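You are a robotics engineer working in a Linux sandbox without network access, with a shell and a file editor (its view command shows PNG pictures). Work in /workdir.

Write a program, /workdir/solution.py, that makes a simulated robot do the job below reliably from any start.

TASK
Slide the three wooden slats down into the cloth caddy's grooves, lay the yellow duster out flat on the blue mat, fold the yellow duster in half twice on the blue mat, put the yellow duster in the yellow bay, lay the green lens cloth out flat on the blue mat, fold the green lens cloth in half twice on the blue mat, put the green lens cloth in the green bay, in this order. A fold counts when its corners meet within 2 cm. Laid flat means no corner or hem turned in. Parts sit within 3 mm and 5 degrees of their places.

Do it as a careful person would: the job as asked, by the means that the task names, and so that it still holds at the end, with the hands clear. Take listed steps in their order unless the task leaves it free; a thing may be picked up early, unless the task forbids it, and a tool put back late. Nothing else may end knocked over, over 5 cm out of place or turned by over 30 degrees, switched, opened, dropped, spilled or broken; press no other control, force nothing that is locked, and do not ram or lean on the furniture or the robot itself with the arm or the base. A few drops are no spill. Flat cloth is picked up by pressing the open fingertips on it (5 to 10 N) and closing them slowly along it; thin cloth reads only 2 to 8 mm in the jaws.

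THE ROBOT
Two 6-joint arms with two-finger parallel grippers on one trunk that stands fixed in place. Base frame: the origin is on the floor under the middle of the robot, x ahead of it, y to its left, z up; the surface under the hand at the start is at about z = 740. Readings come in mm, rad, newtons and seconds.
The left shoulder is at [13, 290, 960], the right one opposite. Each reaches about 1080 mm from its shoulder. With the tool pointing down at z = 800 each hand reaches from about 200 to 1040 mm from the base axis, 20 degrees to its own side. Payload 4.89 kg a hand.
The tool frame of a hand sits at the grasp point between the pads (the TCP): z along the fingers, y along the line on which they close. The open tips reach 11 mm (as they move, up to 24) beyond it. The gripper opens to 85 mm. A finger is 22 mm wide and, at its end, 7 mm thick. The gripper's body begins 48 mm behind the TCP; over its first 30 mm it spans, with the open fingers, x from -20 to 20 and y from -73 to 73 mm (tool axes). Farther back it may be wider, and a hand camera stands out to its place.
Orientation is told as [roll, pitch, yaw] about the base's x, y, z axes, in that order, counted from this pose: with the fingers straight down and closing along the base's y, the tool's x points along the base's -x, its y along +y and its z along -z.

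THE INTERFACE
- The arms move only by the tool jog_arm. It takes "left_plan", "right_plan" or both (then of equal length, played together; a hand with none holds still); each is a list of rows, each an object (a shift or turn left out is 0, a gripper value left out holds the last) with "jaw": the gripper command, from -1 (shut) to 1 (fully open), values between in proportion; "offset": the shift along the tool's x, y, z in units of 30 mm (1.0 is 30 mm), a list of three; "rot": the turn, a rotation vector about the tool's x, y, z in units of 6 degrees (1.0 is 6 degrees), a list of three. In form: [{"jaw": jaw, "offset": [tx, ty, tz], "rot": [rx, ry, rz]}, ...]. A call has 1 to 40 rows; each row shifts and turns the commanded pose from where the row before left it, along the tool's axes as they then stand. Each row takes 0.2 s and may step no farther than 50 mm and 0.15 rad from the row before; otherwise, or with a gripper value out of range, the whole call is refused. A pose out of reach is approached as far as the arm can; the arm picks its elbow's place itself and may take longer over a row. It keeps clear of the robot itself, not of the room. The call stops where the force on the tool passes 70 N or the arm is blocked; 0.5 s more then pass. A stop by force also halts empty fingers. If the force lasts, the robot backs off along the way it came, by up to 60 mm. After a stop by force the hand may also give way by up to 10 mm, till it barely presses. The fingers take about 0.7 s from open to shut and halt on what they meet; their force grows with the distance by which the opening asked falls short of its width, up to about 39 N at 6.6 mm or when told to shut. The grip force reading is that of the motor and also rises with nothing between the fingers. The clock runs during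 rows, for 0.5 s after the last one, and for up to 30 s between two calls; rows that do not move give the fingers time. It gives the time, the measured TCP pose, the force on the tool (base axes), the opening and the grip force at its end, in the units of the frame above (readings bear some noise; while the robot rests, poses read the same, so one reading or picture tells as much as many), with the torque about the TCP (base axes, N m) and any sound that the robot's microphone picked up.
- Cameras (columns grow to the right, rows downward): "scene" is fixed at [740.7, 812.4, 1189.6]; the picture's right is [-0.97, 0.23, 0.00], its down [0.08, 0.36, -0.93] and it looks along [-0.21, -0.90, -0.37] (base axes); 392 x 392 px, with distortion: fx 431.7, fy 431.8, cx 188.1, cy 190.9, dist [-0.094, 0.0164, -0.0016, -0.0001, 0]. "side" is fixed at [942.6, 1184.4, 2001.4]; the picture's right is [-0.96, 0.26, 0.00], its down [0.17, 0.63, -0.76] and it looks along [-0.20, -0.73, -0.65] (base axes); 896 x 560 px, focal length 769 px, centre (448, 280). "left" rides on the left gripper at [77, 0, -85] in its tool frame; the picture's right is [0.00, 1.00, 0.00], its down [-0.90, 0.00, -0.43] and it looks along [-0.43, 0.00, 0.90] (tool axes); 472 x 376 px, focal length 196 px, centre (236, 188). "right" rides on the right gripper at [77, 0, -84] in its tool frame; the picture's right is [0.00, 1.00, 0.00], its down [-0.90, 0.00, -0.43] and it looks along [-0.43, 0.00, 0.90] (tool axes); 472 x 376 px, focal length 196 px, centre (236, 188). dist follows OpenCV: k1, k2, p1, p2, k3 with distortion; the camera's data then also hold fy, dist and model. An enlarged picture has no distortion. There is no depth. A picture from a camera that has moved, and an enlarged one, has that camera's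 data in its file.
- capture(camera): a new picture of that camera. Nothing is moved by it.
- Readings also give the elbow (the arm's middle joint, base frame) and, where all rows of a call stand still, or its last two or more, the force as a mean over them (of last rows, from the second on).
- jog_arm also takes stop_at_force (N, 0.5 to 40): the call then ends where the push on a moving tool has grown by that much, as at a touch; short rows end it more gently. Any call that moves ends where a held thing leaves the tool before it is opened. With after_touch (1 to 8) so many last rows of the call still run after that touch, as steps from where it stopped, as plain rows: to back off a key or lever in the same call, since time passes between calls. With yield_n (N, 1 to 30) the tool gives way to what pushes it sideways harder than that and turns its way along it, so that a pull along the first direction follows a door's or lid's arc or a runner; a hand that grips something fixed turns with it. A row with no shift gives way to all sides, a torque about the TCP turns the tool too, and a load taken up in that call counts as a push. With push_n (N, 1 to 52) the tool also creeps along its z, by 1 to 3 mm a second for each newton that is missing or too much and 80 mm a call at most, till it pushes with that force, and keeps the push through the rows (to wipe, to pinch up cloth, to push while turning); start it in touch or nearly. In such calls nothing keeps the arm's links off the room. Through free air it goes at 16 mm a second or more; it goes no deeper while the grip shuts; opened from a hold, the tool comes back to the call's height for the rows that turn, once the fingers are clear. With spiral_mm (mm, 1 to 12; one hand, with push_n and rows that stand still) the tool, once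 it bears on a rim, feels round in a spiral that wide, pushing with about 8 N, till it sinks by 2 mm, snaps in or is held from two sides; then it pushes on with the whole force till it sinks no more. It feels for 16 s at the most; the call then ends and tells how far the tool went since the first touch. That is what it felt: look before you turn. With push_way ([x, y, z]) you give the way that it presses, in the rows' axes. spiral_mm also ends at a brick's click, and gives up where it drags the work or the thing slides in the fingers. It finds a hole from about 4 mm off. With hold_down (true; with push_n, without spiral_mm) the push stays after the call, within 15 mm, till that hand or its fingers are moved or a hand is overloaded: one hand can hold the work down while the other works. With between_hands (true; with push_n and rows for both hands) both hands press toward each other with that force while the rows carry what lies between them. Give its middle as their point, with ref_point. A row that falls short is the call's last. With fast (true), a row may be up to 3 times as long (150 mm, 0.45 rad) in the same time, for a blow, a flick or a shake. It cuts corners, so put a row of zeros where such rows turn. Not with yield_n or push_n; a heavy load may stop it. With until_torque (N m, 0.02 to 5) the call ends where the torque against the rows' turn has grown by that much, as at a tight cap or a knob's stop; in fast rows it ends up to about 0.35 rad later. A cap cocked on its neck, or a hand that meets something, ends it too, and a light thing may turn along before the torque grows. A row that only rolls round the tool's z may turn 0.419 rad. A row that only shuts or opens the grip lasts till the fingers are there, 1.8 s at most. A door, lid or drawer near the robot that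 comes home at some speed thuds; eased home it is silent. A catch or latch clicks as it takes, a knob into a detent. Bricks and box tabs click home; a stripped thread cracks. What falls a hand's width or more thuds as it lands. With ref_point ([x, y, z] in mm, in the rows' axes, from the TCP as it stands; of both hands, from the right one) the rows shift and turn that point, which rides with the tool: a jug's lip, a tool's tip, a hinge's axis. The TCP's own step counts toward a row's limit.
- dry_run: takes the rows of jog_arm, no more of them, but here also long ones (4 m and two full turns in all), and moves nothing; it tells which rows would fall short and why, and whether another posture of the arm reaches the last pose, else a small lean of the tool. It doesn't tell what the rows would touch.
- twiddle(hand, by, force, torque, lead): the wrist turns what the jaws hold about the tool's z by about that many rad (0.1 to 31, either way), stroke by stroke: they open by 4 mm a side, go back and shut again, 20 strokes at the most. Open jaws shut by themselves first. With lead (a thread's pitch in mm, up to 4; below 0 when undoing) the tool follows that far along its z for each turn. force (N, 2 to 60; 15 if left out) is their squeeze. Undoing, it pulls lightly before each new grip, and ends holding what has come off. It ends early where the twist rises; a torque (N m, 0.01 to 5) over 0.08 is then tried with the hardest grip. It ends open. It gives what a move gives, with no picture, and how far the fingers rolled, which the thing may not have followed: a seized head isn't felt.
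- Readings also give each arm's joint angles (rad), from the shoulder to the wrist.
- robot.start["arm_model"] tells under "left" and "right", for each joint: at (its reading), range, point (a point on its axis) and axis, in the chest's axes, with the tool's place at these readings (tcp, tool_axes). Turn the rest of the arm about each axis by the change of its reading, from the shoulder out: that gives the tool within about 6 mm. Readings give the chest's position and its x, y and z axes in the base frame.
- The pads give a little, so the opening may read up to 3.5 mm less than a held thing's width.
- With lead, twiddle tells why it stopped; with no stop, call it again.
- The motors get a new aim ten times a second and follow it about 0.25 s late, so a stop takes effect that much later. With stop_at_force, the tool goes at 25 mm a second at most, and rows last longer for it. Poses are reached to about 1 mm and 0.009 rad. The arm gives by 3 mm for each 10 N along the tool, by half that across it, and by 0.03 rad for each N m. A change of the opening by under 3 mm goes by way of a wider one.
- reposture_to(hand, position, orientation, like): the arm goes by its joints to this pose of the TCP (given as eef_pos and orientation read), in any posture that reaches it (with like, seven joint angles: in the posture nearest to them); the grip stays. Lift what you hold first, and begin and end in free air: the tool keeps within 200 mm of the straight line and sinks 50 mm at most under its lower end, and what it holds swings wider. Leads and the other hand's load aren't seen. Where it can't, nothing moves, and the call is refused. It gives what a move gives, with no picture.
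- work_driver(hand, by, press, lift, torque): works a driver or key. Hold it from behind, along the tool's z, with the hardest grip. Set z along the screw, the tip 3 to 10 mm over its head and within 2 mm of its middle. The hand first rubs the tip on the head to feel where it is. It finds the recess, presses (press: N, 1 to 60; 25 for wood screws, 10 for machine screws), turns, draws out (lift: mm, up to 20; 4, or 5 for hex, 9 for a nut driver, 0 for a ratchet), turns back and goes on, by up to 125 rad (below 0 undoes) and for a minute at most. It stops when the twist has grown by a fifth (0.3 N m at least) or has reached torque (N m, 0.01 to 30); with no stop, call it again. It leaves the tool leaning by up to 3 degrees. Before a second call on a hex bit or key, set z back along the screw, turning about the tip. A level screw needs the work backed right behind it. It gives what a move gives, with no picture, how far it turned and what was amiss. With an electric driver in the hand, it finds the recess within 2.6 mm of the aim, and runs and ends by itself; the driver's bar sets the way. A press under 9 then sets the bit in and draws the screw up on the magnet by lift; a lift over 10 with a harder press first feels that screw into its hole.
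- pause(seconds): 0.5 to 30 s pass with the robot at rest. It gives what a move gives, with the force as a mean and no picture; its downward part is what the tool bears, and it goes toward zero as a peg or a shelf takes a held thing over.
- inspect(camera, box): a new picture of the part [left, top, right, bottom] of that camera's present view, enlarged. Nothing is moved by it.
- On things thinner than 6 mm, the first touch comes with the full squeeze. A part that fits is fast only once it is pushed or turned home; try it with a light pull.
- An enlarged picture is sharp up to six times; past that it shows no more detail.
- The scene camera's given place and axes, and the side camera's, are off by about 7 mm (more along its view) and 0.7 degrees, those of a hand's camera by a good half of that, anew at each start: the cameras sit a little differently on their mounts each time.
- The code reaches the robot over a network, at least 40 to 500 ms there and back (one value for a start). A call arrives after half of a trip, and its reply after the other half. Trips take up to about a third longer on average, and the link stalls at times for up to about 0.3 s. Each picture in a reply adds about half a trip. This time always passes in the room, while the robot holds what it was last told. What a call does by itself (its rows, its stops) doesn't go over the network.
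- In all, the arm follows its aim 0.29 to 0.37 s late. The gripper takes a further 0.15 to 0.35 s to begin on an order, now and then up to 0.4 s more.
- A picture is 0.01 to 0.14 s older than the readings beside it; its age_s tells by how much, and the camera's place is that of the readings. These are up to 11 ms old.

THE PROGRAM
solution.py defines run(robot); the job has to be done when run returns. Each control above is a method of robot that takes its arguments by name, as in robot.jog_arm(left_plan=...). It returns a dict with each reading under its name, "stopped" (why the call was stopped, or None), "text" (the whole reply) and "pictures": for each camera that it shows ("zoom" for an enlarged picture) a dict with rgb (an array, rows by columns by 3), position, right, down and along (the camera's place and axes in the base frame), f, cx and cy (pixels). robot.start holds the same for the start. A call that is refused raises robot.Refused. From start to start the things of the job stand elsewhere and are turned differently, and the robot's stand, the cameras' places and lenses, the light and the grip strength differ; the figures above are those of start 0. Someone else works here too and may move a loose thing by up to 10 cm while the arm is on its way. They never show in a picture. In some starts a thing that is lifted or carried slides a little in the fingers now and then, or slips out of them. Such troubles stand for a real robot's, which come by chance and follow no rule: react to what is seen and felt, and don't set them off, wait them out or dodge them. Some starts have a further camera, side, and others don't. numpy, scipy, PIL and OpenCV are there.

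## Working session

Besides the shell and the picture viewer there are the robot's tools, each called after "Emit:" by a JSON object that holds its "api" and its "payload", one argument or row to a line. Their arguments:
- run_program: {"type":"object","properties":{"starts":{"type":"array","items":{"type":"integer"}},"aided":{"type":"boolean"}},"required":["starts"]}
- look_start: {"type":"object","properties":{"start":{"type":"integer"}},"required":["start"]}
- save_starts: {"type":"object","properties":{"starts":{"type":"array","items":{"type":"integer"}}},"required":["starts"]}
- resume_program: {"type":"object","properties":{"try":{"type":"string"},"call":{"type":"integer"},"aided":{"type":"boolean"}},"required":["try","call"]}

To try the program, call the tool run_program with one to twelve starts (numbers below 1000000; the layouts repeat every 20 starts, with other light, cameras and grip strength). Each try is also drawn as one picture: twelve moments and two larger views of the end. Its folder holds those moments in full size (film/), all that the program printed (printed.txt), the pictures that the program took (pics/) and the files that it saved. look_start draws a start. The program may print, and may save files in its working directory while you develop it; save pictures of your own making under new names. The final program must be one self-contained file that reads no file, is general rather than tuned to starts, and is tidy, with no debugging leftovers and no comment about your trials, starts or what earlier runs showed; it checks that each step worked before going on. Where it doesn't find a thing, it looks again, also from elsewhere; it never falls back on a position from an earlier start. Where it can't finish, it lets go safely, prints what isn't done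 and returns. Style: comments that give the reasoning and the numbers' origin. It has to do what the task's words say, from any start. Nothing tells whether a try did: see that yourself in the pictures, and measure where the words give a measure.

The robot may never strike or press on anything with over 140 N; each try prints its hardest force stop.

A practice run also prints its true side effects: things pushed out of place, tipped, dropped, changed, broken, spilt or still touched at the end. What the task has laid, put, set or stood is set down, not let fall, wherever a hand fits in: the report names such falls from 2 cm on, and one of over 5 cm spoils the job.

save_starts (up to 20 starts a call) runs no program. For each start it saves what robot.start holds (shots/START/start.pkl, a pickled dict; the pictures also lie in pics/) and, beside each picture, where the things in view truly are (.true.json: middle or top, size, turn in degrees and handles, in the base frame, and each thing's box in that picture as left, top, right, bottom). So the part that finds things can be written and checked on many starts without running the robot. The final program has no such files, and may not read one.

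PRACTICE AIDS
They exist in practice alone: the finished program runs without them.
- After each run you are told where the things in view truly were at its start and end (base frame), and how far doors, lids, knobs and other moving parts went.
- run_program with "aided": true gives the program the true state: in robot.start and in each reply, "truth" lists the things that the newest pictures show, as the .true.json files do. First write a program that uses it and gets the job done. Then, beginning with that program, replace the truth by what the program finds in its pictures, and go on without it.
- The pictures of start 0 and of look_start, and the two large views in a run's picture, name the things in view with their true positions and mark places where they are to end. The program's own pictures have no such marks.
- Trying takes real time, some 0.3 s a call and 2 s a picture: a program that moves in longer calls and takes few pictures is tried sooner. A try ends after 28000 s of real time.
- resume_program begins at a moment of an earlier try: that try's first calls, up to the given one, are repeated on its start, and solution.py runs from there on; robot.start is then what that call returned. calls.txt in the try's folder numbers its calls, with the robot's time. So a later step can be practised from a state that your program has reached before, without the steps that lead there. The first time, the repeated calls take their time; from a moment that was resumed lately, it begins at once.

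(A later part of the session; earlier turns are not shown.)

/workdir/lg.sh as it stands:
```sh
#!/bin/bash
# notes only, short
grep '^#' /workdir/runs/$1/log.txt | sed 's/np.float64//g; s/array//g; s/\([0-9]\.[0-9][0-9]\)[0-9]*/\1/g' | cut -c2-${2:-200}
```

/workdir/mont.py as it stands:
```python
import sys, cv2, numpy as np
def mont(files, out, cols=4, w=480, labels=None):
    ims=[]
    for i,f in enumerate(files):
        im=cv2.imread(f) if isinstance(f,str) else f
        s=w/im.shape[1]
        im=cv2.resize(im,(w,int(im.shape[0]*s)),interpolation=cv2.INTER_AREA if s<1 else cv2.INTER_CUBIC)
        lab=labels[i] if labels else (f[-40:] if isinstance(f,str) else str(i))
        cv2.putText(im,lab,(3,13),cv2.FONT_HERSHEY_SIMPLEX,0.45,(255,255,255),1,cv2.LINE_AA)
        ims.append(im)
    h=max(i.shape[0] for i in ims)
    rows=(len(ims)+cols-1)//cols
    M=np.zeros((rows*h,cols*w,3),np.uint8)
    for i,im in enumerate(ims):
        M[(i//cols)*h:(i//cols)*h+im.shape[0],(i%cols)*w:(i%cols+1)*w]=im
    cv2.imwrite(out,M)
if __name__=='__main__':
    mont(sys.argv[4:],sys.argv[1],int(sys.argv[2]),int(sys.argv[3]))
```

```bash
cd /workdir; for n in 0 12 1 3 2 19; do echo -n "$n: "; grep -o '^   t=[0-9.]* w=[0-9]*' runs/023_start$n/log.txt | awk '{split($1,a,"="); split($2,b,"="); if (a[2]>=nx) {printf "%d/%d ", a[2], b[2]; nx+=150}} END {print a[2], b[2]}'; done; for n in 4 5 17 2 10 18 11 19; do echo == $n; ./lg.sh 023_start$n 150 | grep -E "outline|FLAT|TROUBLE|fold[12]|stow|INBAY|TRUE|SLIP|pinched|NO PLAN|SLATS" | sed 's/TRUE d.*top/top/; s/t=[0-9]* \(outline\|pinched\)//' | awk '{printf "%s%s", ($1!~/^t=/)?" |":"\n", $0}' | cut -c1-200; echo; done
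```

```text
0: 2/4 150/338 303/959 451/1597 600/2416 752/3105 901/3927 1050/4705 1137.4 5162
12: 2/4 153/341 302/943 450/1489 602/2353 750/3077 903/3921 949.2 4136
1: 2/5 153/296 300/1018 450/1700 602/2419 750/3049 900/3903 944.8 4089
3: 3/5 150/315 302/847 451/1467 600/2225 757/3110 776.4 3238
2: 2/4 150/308 303/776 450/1369 601/2027 639.2 2209
19: 2/4 150/311 301/852 454/1471 600/2345 600.0 2345
== 4

t=100 SLAT TROUBLE a free move was stopped: stopped in row 7 (right hand): the held thing left the tool; the commanded pose is now the measured one
t=102 SLATS DONE ['X'] {'stow': 'X'}
t=110 pic 1 top 57.0 | None 0.32 [178.8 166.8 186.  175.7] [20.1 37.4  0.7 51.6] [27.1 33.3 41.8 44.9] 2 16 | [2.0, 5.0] [2.0, 2.0]
t=151 pic 2 top 23.0 | face up 0.45 [243.4 202.2 257.2 236.6] [  2.6  15.6 142.2  10.2] [ 15.4 133.1 132.6   2.1] 2 9 | [2.4, 7.9] [2.4, 7.5]
t=186 pic 3 top 36.0 | face up 0.72 [271.7 188.5 247.7 238.3] [12.1  4.  16.2  4.6] [ 4.6  6.8 15.2  5.8] 18 14 | [0.2, 2.4] [0.2, 2.4]
t=209 pic 4 top 35.0 | None 0.74 [274.9 213.3 253.1 233.8] [ 6.5  5.3 34.9  3.2] [ 2.  25.6 27.7  3.8] 4 7 | [0.1, 2.3] [0.1, 2.3]
t=232 pic 5 top 32.0 | None 0.77 [277.3 225.7 259.1 233.5] [ 5.5  9.5 45.2  4.7] [ 2.5 35.8 36.3  4.6] 3 4 | [2.0, 2.9] [2.0, 2.9]
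t=274 pic 6 top 14.0 | face up 0.96 [264.8 270.9 270.2 270.8] [ 7.3 12.3  9.1  3.1] [8.7 4.3 2.2 4.1] 1 1 | [2.2, 2.4] [2.2, 2.4]
t=301 pic 7 top 27.0 | face down 0.75 [271.2 200.5 275.4 206. ] [4.3 2.9 2.6 6.7] [1.5 1.2 2.9 2.9] 4 2 | [5.2, 1.5] [2.2, 1.5]
t=334 pic 8 top 14.0 | face up 0.98 [268.2 278.6 268.1 267.9] [2.2 6.8 2.2 5.1] [7.9 4.4 1.7 1.1] 5 2 | [2.1, 2.2] [2.1, 2.2]
t=361 pic 9 top 14.0 | face down 0.77 [217.8 271.7 206.9 275.8] [11.2  5.7  0.8  4.1] [8.7 4.1 1.1 7. ] 3 3 | [2.3, 0.9] [2.3, 0.9]
t=381 pic 10 top 14.0 | None 0.78 [221.6 273.3 205.3 272.8] [2.5 6.9 1.3 3.3] [1.8 5.8 2.  1.2] 4 3 | [2.0, 2.2] [2.0, 2.2]
t=407 pic 11 top 23.0 | face down 0.74 [271.2 186.9 277.2 214.6] [3.9 2.3 3.8 6.1] [1.5 3.1 4.1 7.7] 8 7 | [2.6, 2.5] [2.6, 2.5]
t=445 pic 12 top 7.0 | face up 1.00 [271.9 272.9 269.2 275.6] [1.8 1.5 2.6 1.3] [1.7 1.2 2.1 1.2] 1 1
t=445 FLAT | [3.0, 2.2] [3.0, 2.2]
t=477 pic 16 top 12.0
t=477 fold1 0.51 [136.4 278.8 133.7 277.5] [2.4 1.8 5.6 0.5] [1.2 2.  1.3 2.1] 2 1 | [2.6, 4.5] [2.6, 3.5]

== 5

t=121 SLATS DONE ['Y'] {'stow': 'X'}
t=131 pic 1 top 58.0 | None 0.35 [172.5 175.1 192.4 190.8] [22.8 25.8  1.  54. ] [17.  21.  43.8 46.4] 3 19 | [2.5, 2.0] [2.5, 2.0]
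t=173 pic 2 top 25.0 | face up 0.85 [253.5 233.  270.7 254. ] [16.1  1.7  6.4  1.7] [12.5  3.8  3.1 11.3] 13 5 | [2.1, 2.1] [2.1, 2.1]
t=204 pic 3 top 15.0 | face down 0.76 [222.5 275.8 198.9 257.3] [1.2 9.5 6.  9.7] [ 5.   5.5 11.4  7.6] 11 6 | [1.8, 2.2] [1.8, 2.2]
t=238 pic 4 top 14.0 | face up 0.97 [274.4 260.7 266.4 274.2] [5.8 1.1 1.5 2.4] [5.3 4.1 1.9 2.1] 5 2
t=257 pic 5 top 9.0 | face up 0.98 [273.8 266.9 268.3 272.4] [3.5 1.5 0.5 2.3] [2.9 1.9 1.4 1.8] 2 2
t=257 FLAT | [5.0, 2.4] [2.4, 2.4]

== 17

t=140 SLATS DONE ['Y'] {'stow': 'X'}
t=151 pic 1 top 58.0 | None 0.38 [153.7 206.  198.3 178.3] [19.8  5.  20.7 46.1] [15.2 15.6 35.9 40.3] 3 22 | [2.5, 2.1] [2.5, 2.1]
t=193 pic 2 top 24.0 | face up 0.82 [248.7 263.8 203.9 270.4] [0.5 1.6 6.3 0.9] [ 3.  10.4  5.   2.3] 11 9 | [2.5, 2.7] [2.5, 2.7]
t=231 pic 3 top 6.0 | face up 0.99 [269.9 269.7 272.6 272.4] [6.4 2.4 2.1 3.1] [3.5 2.  3.5 1.5] 4 1
t=231 FLAT | [2.2, 2.4] [2.2, 2.4]

== 2

t=199 SLAT TROUBLE a slat wouldn't go into its groove
t=202 SLATS DONE ['X'] {'stow': 'Y'}
t=214 pic 1 top 65.0 | None 0.31 [122.2 238.  195.9 177.1] [ 3.6 74.4 50.9  3.2] [68.6 66.9 45.5  2.2] 6 24 | [2.7, 2.8] [2.7, 2.0]
t=260 pic 2 top 48.0 | face up 0.55 [319.6 234.7 227.8 124.8] [ 7.9 44.5  3.  14.1] [33.3 30.6 11.   7.2] 3 32 | [2.7, 1.9] [2.7, 0.1]
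t=290 pic 3 top 47.0 | None 0.57 [302.  235.7 236.8 142.7] [13.  41.5  8.   4. ] [31.5 31.   5.2  6.1] 3 28 | [3.0, 2.7] [3.0, 1.7]
t=329 pic 4 top 21.0 | face up 0.90 [274.7 252.3 269.6 244. ] [ 2.9  4.5  0.5 23.4] [ 2.5  3.1  9.8 18.8] 11 2 | [2.0, 2.3] [2.0, 1.9]
t=362 pic 5 top 38.0 | face down 0.75 [228.  275.  220.4 236.7] [ 3.   1.  24.4  4.8] [ 1.3 12.3 13.5  1.6] 7 14 | [4.6, 2.0] [1.9, 2.0]
t=400 pic 6 top 22.0 | face up 0.95 [275.3 244.3 274.5 274.3] [3.3 3.9 4.2 7.8] [1.9 5.2 7.6 2.7] 13 7 | [2.5, 3.5] [2.5, 2.1]
t=430 pic 7 top 35.0 | face down 0.66 [263.7 184.4 268.4 231.9] [ 2.2 69.2  1.3  3.5] [58.8 60.5  2.6  5.2] 6 11 | [3.2, 2.1] [2.6, 2.1]
t=468 pic 8 top 15.0 | face up 0.97 [274.9 263.6 269.7 268.8] [9.3 3.6 3.6 4.7] [3.8 8.4 1.3 6.3] 6 3 | [2.2, 1.8] [2.2, 1.8]
t=500 pic 9 top 26.0 | face down 0.77 [269.  217.3 271.  212. ] [ 1.7 17.8  7.2  5.5] [13.8  7.5  4.3  1.2] 4 2 | [0.0, 3.7] [0.0, 3.7]
t=523 pic 10 top 24.0 | None 0.78 [275.7 219.2 273.2 208.2] [ 2.1 20.1  3.4  3.2] [15.8  8.9  1.7  1.3] 2 3 | [4.2, 2.9] [1.8, 2.0]
t=552 pic 11 top 15.0 | face down 0.83 [276.4 221.1 271.7 229.4] [2.6 1.  5.6 2.7] [1.4 3.  3.2 1.2] 3 2 | [1.9, 4.1] [1.9, 2.8]
t=589 pic 12 top 10.0 | face up 0.98 [271.8 274.5 258.1 274.2] [0.8 4.2 8.6 2.2] [1.5 6.7 4.4 1.2] 8 3 | [2.7, 2.2] [2.4, 2.2]
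t=613 TROUBLE it couldn't be laid flat
t=617 pic 13 top 15.0 | [2.5, 2.3] [2.5, 2.3]

== 10

t=126 SLATS DONE ['X'] {'stow': 'Y'}
t=136 pic 1 top 53.0 | None 0.34 [169.1 177.3 215.3 154.6] [ 7.3  0.9  2.3 58.3] [ 2.9 21.5 46.4 51.4] 4 33 | [2.0, 2.0] [2.0, 2.0]
t=180 pic 2 top 7.0 | face up 0.98 [270.8 269.9 270.8 267.2] [5.1 2.4 1.2 5. ] [2.8 1.1 4.2 1.6] 5 1
t=180 FLAT | [2.4, 2.2] [2.4, 2.2]

== 18

t=116 SLATS DONE ['X'] {'stow': 'Y'}
t=126 pic 1 top 58.0 | None 0.35 [171.8 174.4 194.2 192.6] [23.2 25.4  1.4 56. ] [17.5 20.8 45.7 48.3] 3 20 | [2.4, 2.2] [2.4, 2.2]
t=166 pic 2 top 25.0 | face up 0.90 [260.7 253.6 273.7 269.6] [ 3.8 43.3  2.1  1.3] [37.2 29.5  1.4  2.4] 6 3 | [1.8, 2.1] [1.8, 2.1]
t=196 pic 3 top 23.0 | face down 0.77 [216.5 274.  224.2 261. ] [25.3  5.   7.3  0.9] [18.6  5.2  4.5 15.3] 5 4 | [1.7, 1.7] [1.7, 1.7]
t=230 pic 4 top 18.0 | face up 0.93 [271.4 275.6 233.1 273.3] [2.5 5.  1.8 2.3] [ 2.  11.7  1.9  1.9] 20 7 | [2.8, 0.3] [2.8, 0.3]
t=250 pic 5 top 18.0 | None 0.93 [266.5 276.6 233.5 271.6] [1.6 5.5 1.9 2.8] [ 2.3 11.5  1.9  1.9] 20 8 | [2.6, 1.7] [2.6, 1.7]
t=287 pic 6 top 15.0 | face up 0.90 [270.7 250.8 265.7 245.4] [0.9 4.  1.2 1.9] [3.3 1.8 1.8 1.2] 6 2 | [1.6, 2.0] [1.6, 2.0]
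t=314 pic 7 top 22.0 | face down 0.77 [265.3 211.  273.8 216.3] [9.  2.4 0.6 2.7] [9.6 1.9 2.2 1.5] 1 2 | [2.5, 1.5] [2.5, 1.5]
t=348 pic 8 top 13.0 | face up 0.97 [268.4 270.5 276.8 259.2] [0.8 1.8 2.2 6.9] [1.6 1.7 1.5 1.2] 2 5 | [2.1, 2.1] [2.1, 2.1]
t=374 pic 9 top 20.0 | face down 0.84 [227.7 270.1 230.3 272.3] [0.8 3.4 1.2 3.7] [2.3 1.4 2.5 1.5] 3 2 | [2.4, 2.2] [2.4, 2.2]
t=408 pic 10 top 14.0 | face up 0.94 [274.5 243.1 271.6 264.9] [4.8 1.3 2.8 3.6] [11.   1.1  1.8  1.2] 11 3 | [1.9, 2.0] [1.9, 2.0]
t=434 pic 11 top 17.0 | face down 0.77 [268.9 201.3 274.2 220. ] [0.9 3.  1.9 0.8] [3.2 4.4 3.2 4.1] 6 6 | [2.5, 2.5] [2.5, 2.5]
t=468 pic 12 top 7.0 | face up 1.00 [268.9 269.3 276.9 274.6] [1.9 2.7 1.4 2.9] [1.6 1.8 1.6 2.1] 3 2
t=468 FLAT | [2.4, 2.3] [2.4, 2.3]
t=502 pic 16 top 12.0
t=502 fold1 0.50 [137.6 275.1 134.9 276.4] [1.6 2.1 0.8 0.8] [1.1 1.3 1.2 1.1] 2 1 | [2.5, 5.7] [2.5, 2.9]

== 11

t=149 SLATS DONE ['Y'] {'stow': 'Y'}
t=159 pic 1 top 58.0 | None 0.38 [156.6 192.1 209.3 180.7] [21.4  2.7 23.1 49.3] [16.3 19.  38.3 42.8] 9 21 | [2.0, 2.5] [2.0, 2.5]
t=201 pic 2 top 21.0 | face up 0.87 [274.9 244.6 240.7 255.7] [1.  4.8 0.4 1. ] [11.1  3.4  1.9  1.8] 14 9 | [2.2, 1.8] [2.2, 1.8]
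t=236 pic 3 top 27.0 | face down 0.77 [207.3 275.1 218.1 271.3] [25.   3.9  3.3  0.9] [16.2  2.4  5.2 16.2] 5 4 | [4.4, 2.3] [2.4, 2.3]
t=272 pic 4 top 10.0 | face up 0.99 [269.3 271.2 272.  271.3] [2.4 6.3 0.6 2.4] [4.9 4.5 1.9 1.9] 5 1
t=272 FLAT | [2.4, 2.4] [2.4, 2.4]
t=304 pic 8 top 15.0
t=304 fold1 0.50 [135.9 276.3 135.9 273.6] [2.3 2.2 6.1 1.1] [1.6 3.8 1.1 4.1] 2 2 | [2.4, 5.7] [2.4, 2.9]

== 19

t=167 SLAT TROUBLE a slat wouldn't go into its groove
t=170 SLATS DONE ['Y'] {'stow': 'Y'}
t=180 pic 1 top 58.0 | None 0.37 [150.4 177.6 198.5 190.4] [26.4  1.6 15.1 48.1] [20.9 13.1 37.8 41.3] 15 14 | [1.7, 1.8] [1.7, 1.8]
t=221 pic 2 top 31.0 | face up 0.74 [289.8 287.7 243.3 191.9] [ 7.9 50.6  6.2  1.1] [33.5 40.7  1.7  4. ] 9 27 | [2.2, 2.0] [1.5, 2.0]
t=259 pic 3 top 32.0 | face up 0.83 [296.1 280.5 207.1 251.8] [ 5.6 30.7 19.2  0.9] [13.4 34.4  8.9  1.6] 5 17 | [2.5, 1.6] [2.5, 1.6]
t=296 pic 4 top 20.0 | face up 0.92 [269.8 268.8 256.3 271. ] [ 3.7 43.4  1.1 14.7] [33.4 31.3  7.4  8.1] 2 3 | [1.8, 2.2] [1.8, 2.2]
t=324 pic 5 top 19.0 | face down 0.80 [269.7 214.1 271.6 233. ] [ 4.4  5.9 20.   5.3] [ 4.3 11.5  6.9  2.7] 5 3 | [5.4, 2.2] [2.5, 2.2]
t=358 pic 6 top 19.0 | face up 0.98 [272.6 267.3 272.6 275.5] [12.3  0.9 17.6  4.4] [7.1 9.2 6.8 5.3] 2 1 | [2.1, 1.9] [2.1, 1.9]
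t=385 pic 7 top 21.0 | face down 0.78 [216.5 263.8 216.5 278.9] [17.9  4.8  5.1  2.8] [9.5 4.3 1.4 5.6] 5 2 | [1.9, 1.8] [1.9, 1.8]
t=419 pic 8 top 19.0 | face up 0.94 [255.7 262.5 266.5 278.1] [13.6  0.6 12.4  5.7] [13.3  8.1  2.1  4.4] 5 3 | [1.6, 1.9] [1.6, 1.9]
t=450 pic 9 top 24.0 | face down 0.76 [200.1 270.7 221.8 271.8] [2.  6.1 5.1 2. ] [1.2 9.9 5.8 9.1] 7 5 | [2.1, 2.5] [2.1, 2.5]
t=484 pic 10 top 18.0 | face up 0.98 [274.1 267.8 271.5 267.8] [2.  9.8 0.8 4. ] [4.1 4.9 3.3 3. ] 5 1 | [1.0, 1.9] [1.1, 1.9]
t=504 SLIP [0.0, 1.9]
t=512 pic 11 top 17.0 | None 0.81 [272.3 232.3 277.7 208. ] [ 3.9  3.5 10.6  6.6] [1.9 6.9 3.4 1.9] 2 6 | [2.0, 4.4] [2.0, 1.6]
t=544 pic 12 top 29.0 | face down 0.70 [233.7 223.4 224.9 232.2] [15.7  7.7  4.   2.3] [10.1  3.1 18.1  5.9] 21 5 | [4.2, 3.3] [3.9, 1.9]
t=579 TROUBLE it couldn't be laid flat
t=583 pic 13 top 38.0 | [5.6, 2.2] [2.5, 2.2]
```

```bash
cd /workdir; python3 mont.py v/m.png 7 280 runs/023_start12/o*.png
```

```text
(no output)
```

View /workdir/v/m.png

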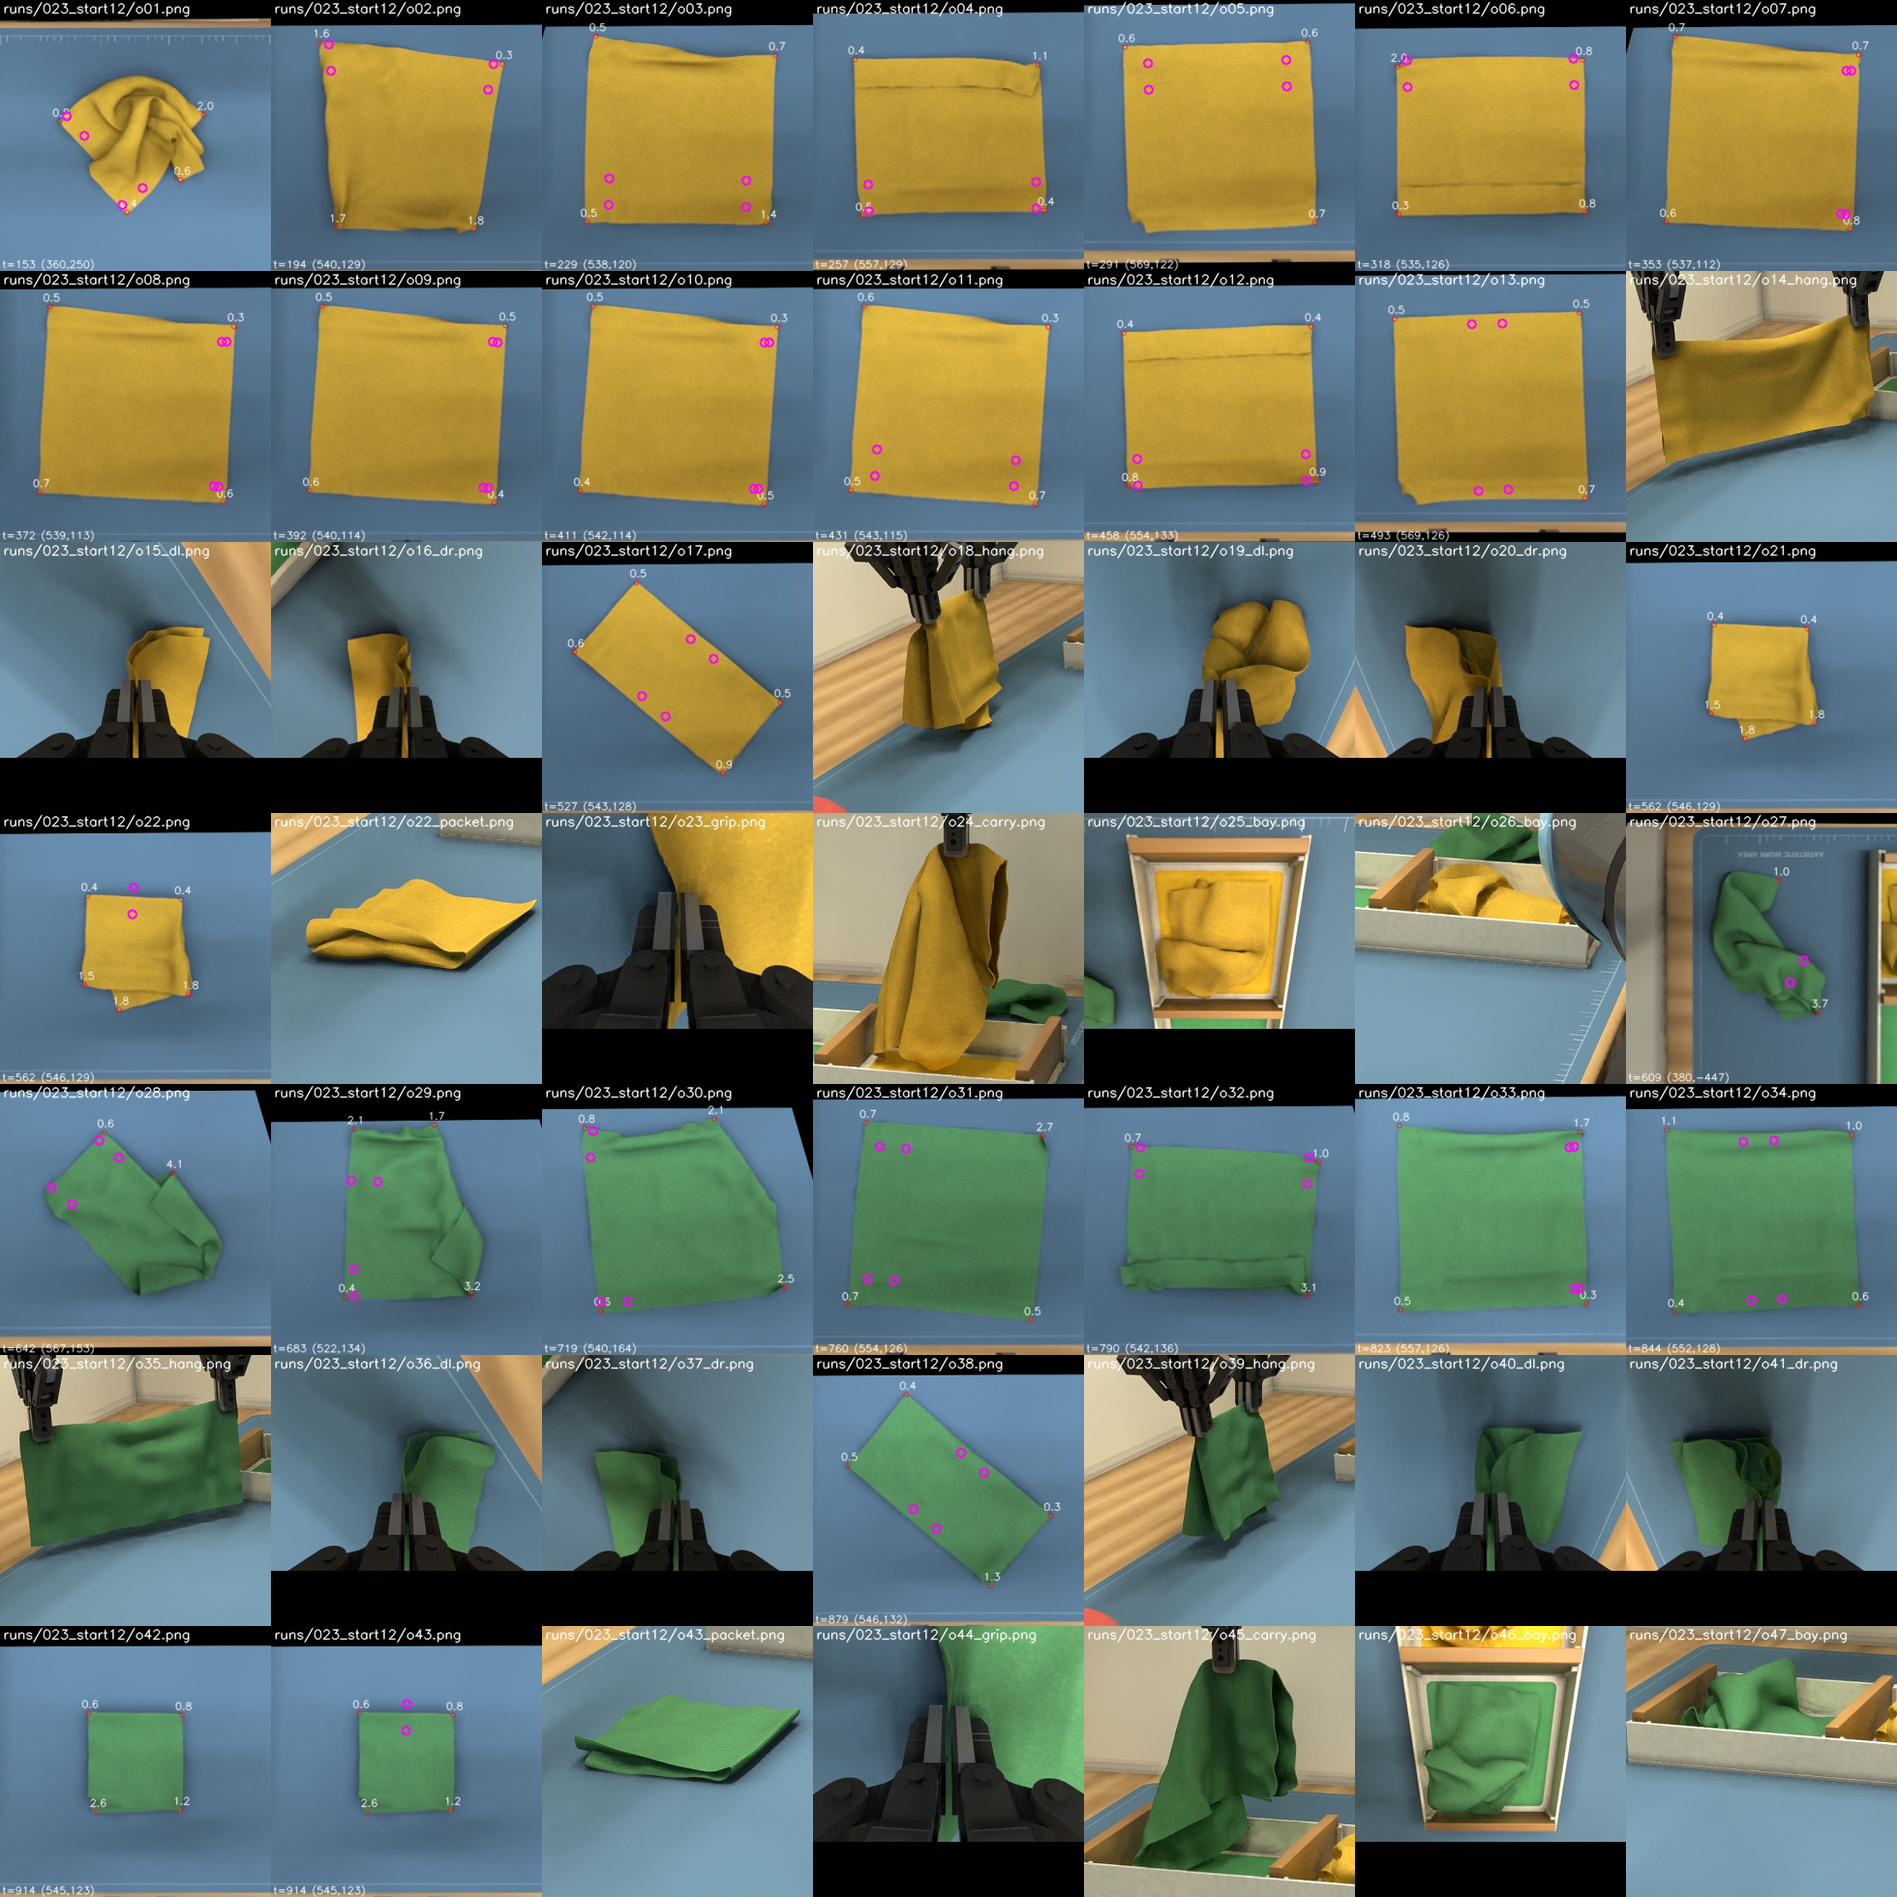

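```bash
cd /workdir; python3 mont.py v/m.png 8 240 runs/023_start18/o0[1-9].png runs/023_start18/o1[0-2].png runs/023_start19/o0[1-9].png runs/023_start19/o1[0-2].png runs/023_start2/o0[1-9].png runs/023_start2/o1[0-2].png runs/023_start4/o0[1-9].png runs/023_start4/o1[0-2].png; for n in 2 19; do ./lg.sh 023_start$n 120 | grep -E "held|seat|bias|proud|caddy" | head -30; done; grep -h '^#.*seat' runs/023_*/log.txt | awk '{printf "%s ", $4}'
```

```text
t=50 bias [ 0.7 -0.3  0. ]
t=55 held (([ 0.1,  0.3, -0. ]), ([-0. ,  0. , -0.1]))
t=55 caddy [ 539.6 -180.4] 0.92 0.23
t=67 seat 1 -0.0 False
t=83 bias [1.1 0.3 0. ]
t=91 held (([-2.2, -0. , -0. ]), ([0., 0., 0.]))
t=91 caddy [ 540.3 -179.7] 1.08 0.25
t=101 seat 0 5.2 False
t=110 proud -0.20
t=126 bias [ 0.8  0.3 -0. ]
t=155 bias [1.4 0.3 0. ]
t=163 held (([-2.1, -0.2, -0. ]), ([ 0. , -0. ,  0.2]))
t=163 caddy [ 540.3 -179.7] 1.08 inf
t=167 caddy [ 540.3 -176.2] 0.8 0.29
t=170 held (([-0.8,  0.4, -0. ]), ([-0. , -0. ,  0.2]))
t=170 caddy [ 540.3 -176.2] 0.8 inf
t=174 caddy [ 540.6 -176.1] 0.82 0.29
t=178 held (([-0.9,  0.5, -0. ]), ([0. , 0. , 0.3]))
t=178 caddy [ 540.6 -176.1] 0.82 inf
t=181 caddy [ 540.4 -176.1] 0.82 0.27
t=185 held (([-1.2, -1. , -0. ]), ([ 0. , -0. , -0.1]))
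t=185 caddy [ 540.4 -176.1] 0.82 inf
t=189 caddy [ 540.3 -175.9] 0.85 0.21
t=192 held None
t=192 caddy [ 540.3 -175.9] 0.85 inf
t=196 caddy [ 540.4 -176.2] 0.84 0.28
t=47 bias [ 0.7 -0.1 -0. ]
t=51 held (([0.1, 0.3, 0. ]), ([-0. , -0. , -0.1]))
t=51 caddy [ 434.3 -250.1] -0.06 0.1
t=62 seat 1 -0.2 False
t=77 bias [ 0.7 -0.4  0. ]
t=84 held (([-0.8,  0. , -0. ]), ([-0. , -0. , -0.2]))
t=84 caddy [ 433.9 -249.3] 0.13 0.15
t=94 seat 0 -0.3 False
t=106 bias [ 0.6 -0.   0. ]
t=111 held (([-0.3,  0.2, -0. ]), ([ 0. ,  0. , -0.1]))
t=111 caddy [ 433.7 -249.2] 0.04 0.16
t=120 seat -1 31.6 False
t=122 held (([0.3, 0.5, 0. ]), ([ 0. , -0. ,  0.1]))
t=122 caddy [ 434.5 -247.5] 0.02 0.19
t=132 seat -1 30.2 False
t=134 held (([-0. ,  0.2, -0. ]), ([-0.,  0., -0.]))
t=134 caddy [ 434.5 -247.9] -0.25 0.13
t=143 seat -1 30.2 False
t=145 held (([-0.2,  0.7, -0. ]), ([0. , 0. , 0.1]))
t=145 caddy [ 435.  -247.7] -0.35 0.21
t=154 seat -1 27.7 False
t=156 held (([0. , 0.5, 0. ]), ([-0. ,  0. ,  0.1]))
t=156 caddy [ 435.3 -246.3] -0.42 0.18
t=165 seat -1 26.2 False
0.4 -0.3 0.1 5.3 -0.2 0.0 -0.0 0.1 -0.3 0.2 6.1 5.2 4.5 0.1 -0.2 0.0 0.0 0.1 0.2 0.2 -0.2 -0.2 -0.3 31.6 30.2 30.2 27.7 26.2 -0.0 5.2 3.1 0.1 -0.4 -0.2 -0.1 0.3 -0.1 
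```

View /workdir/v/m.png

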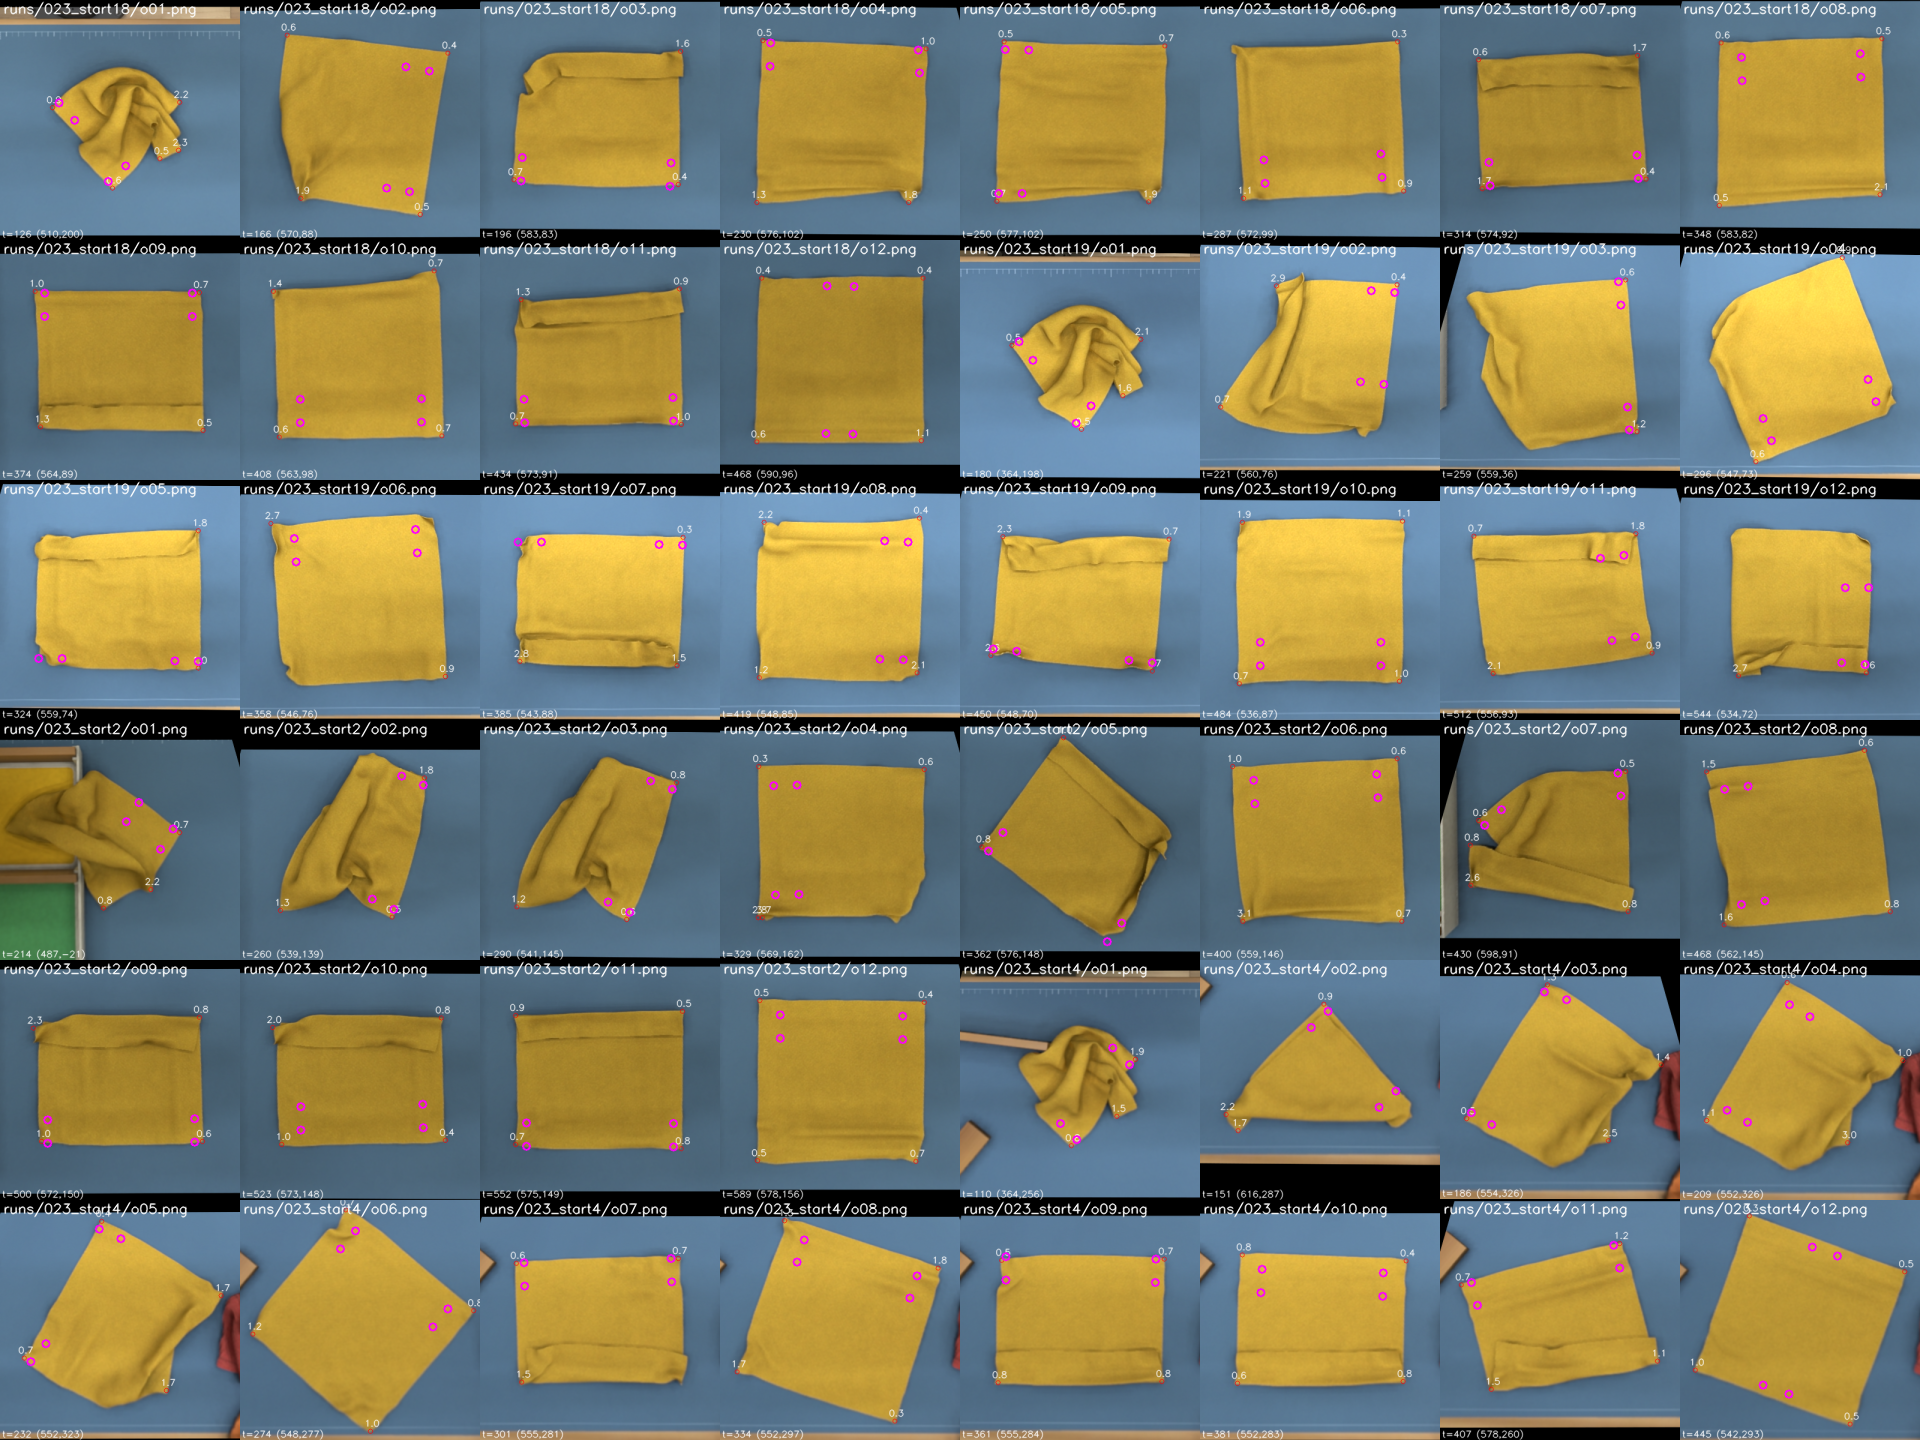

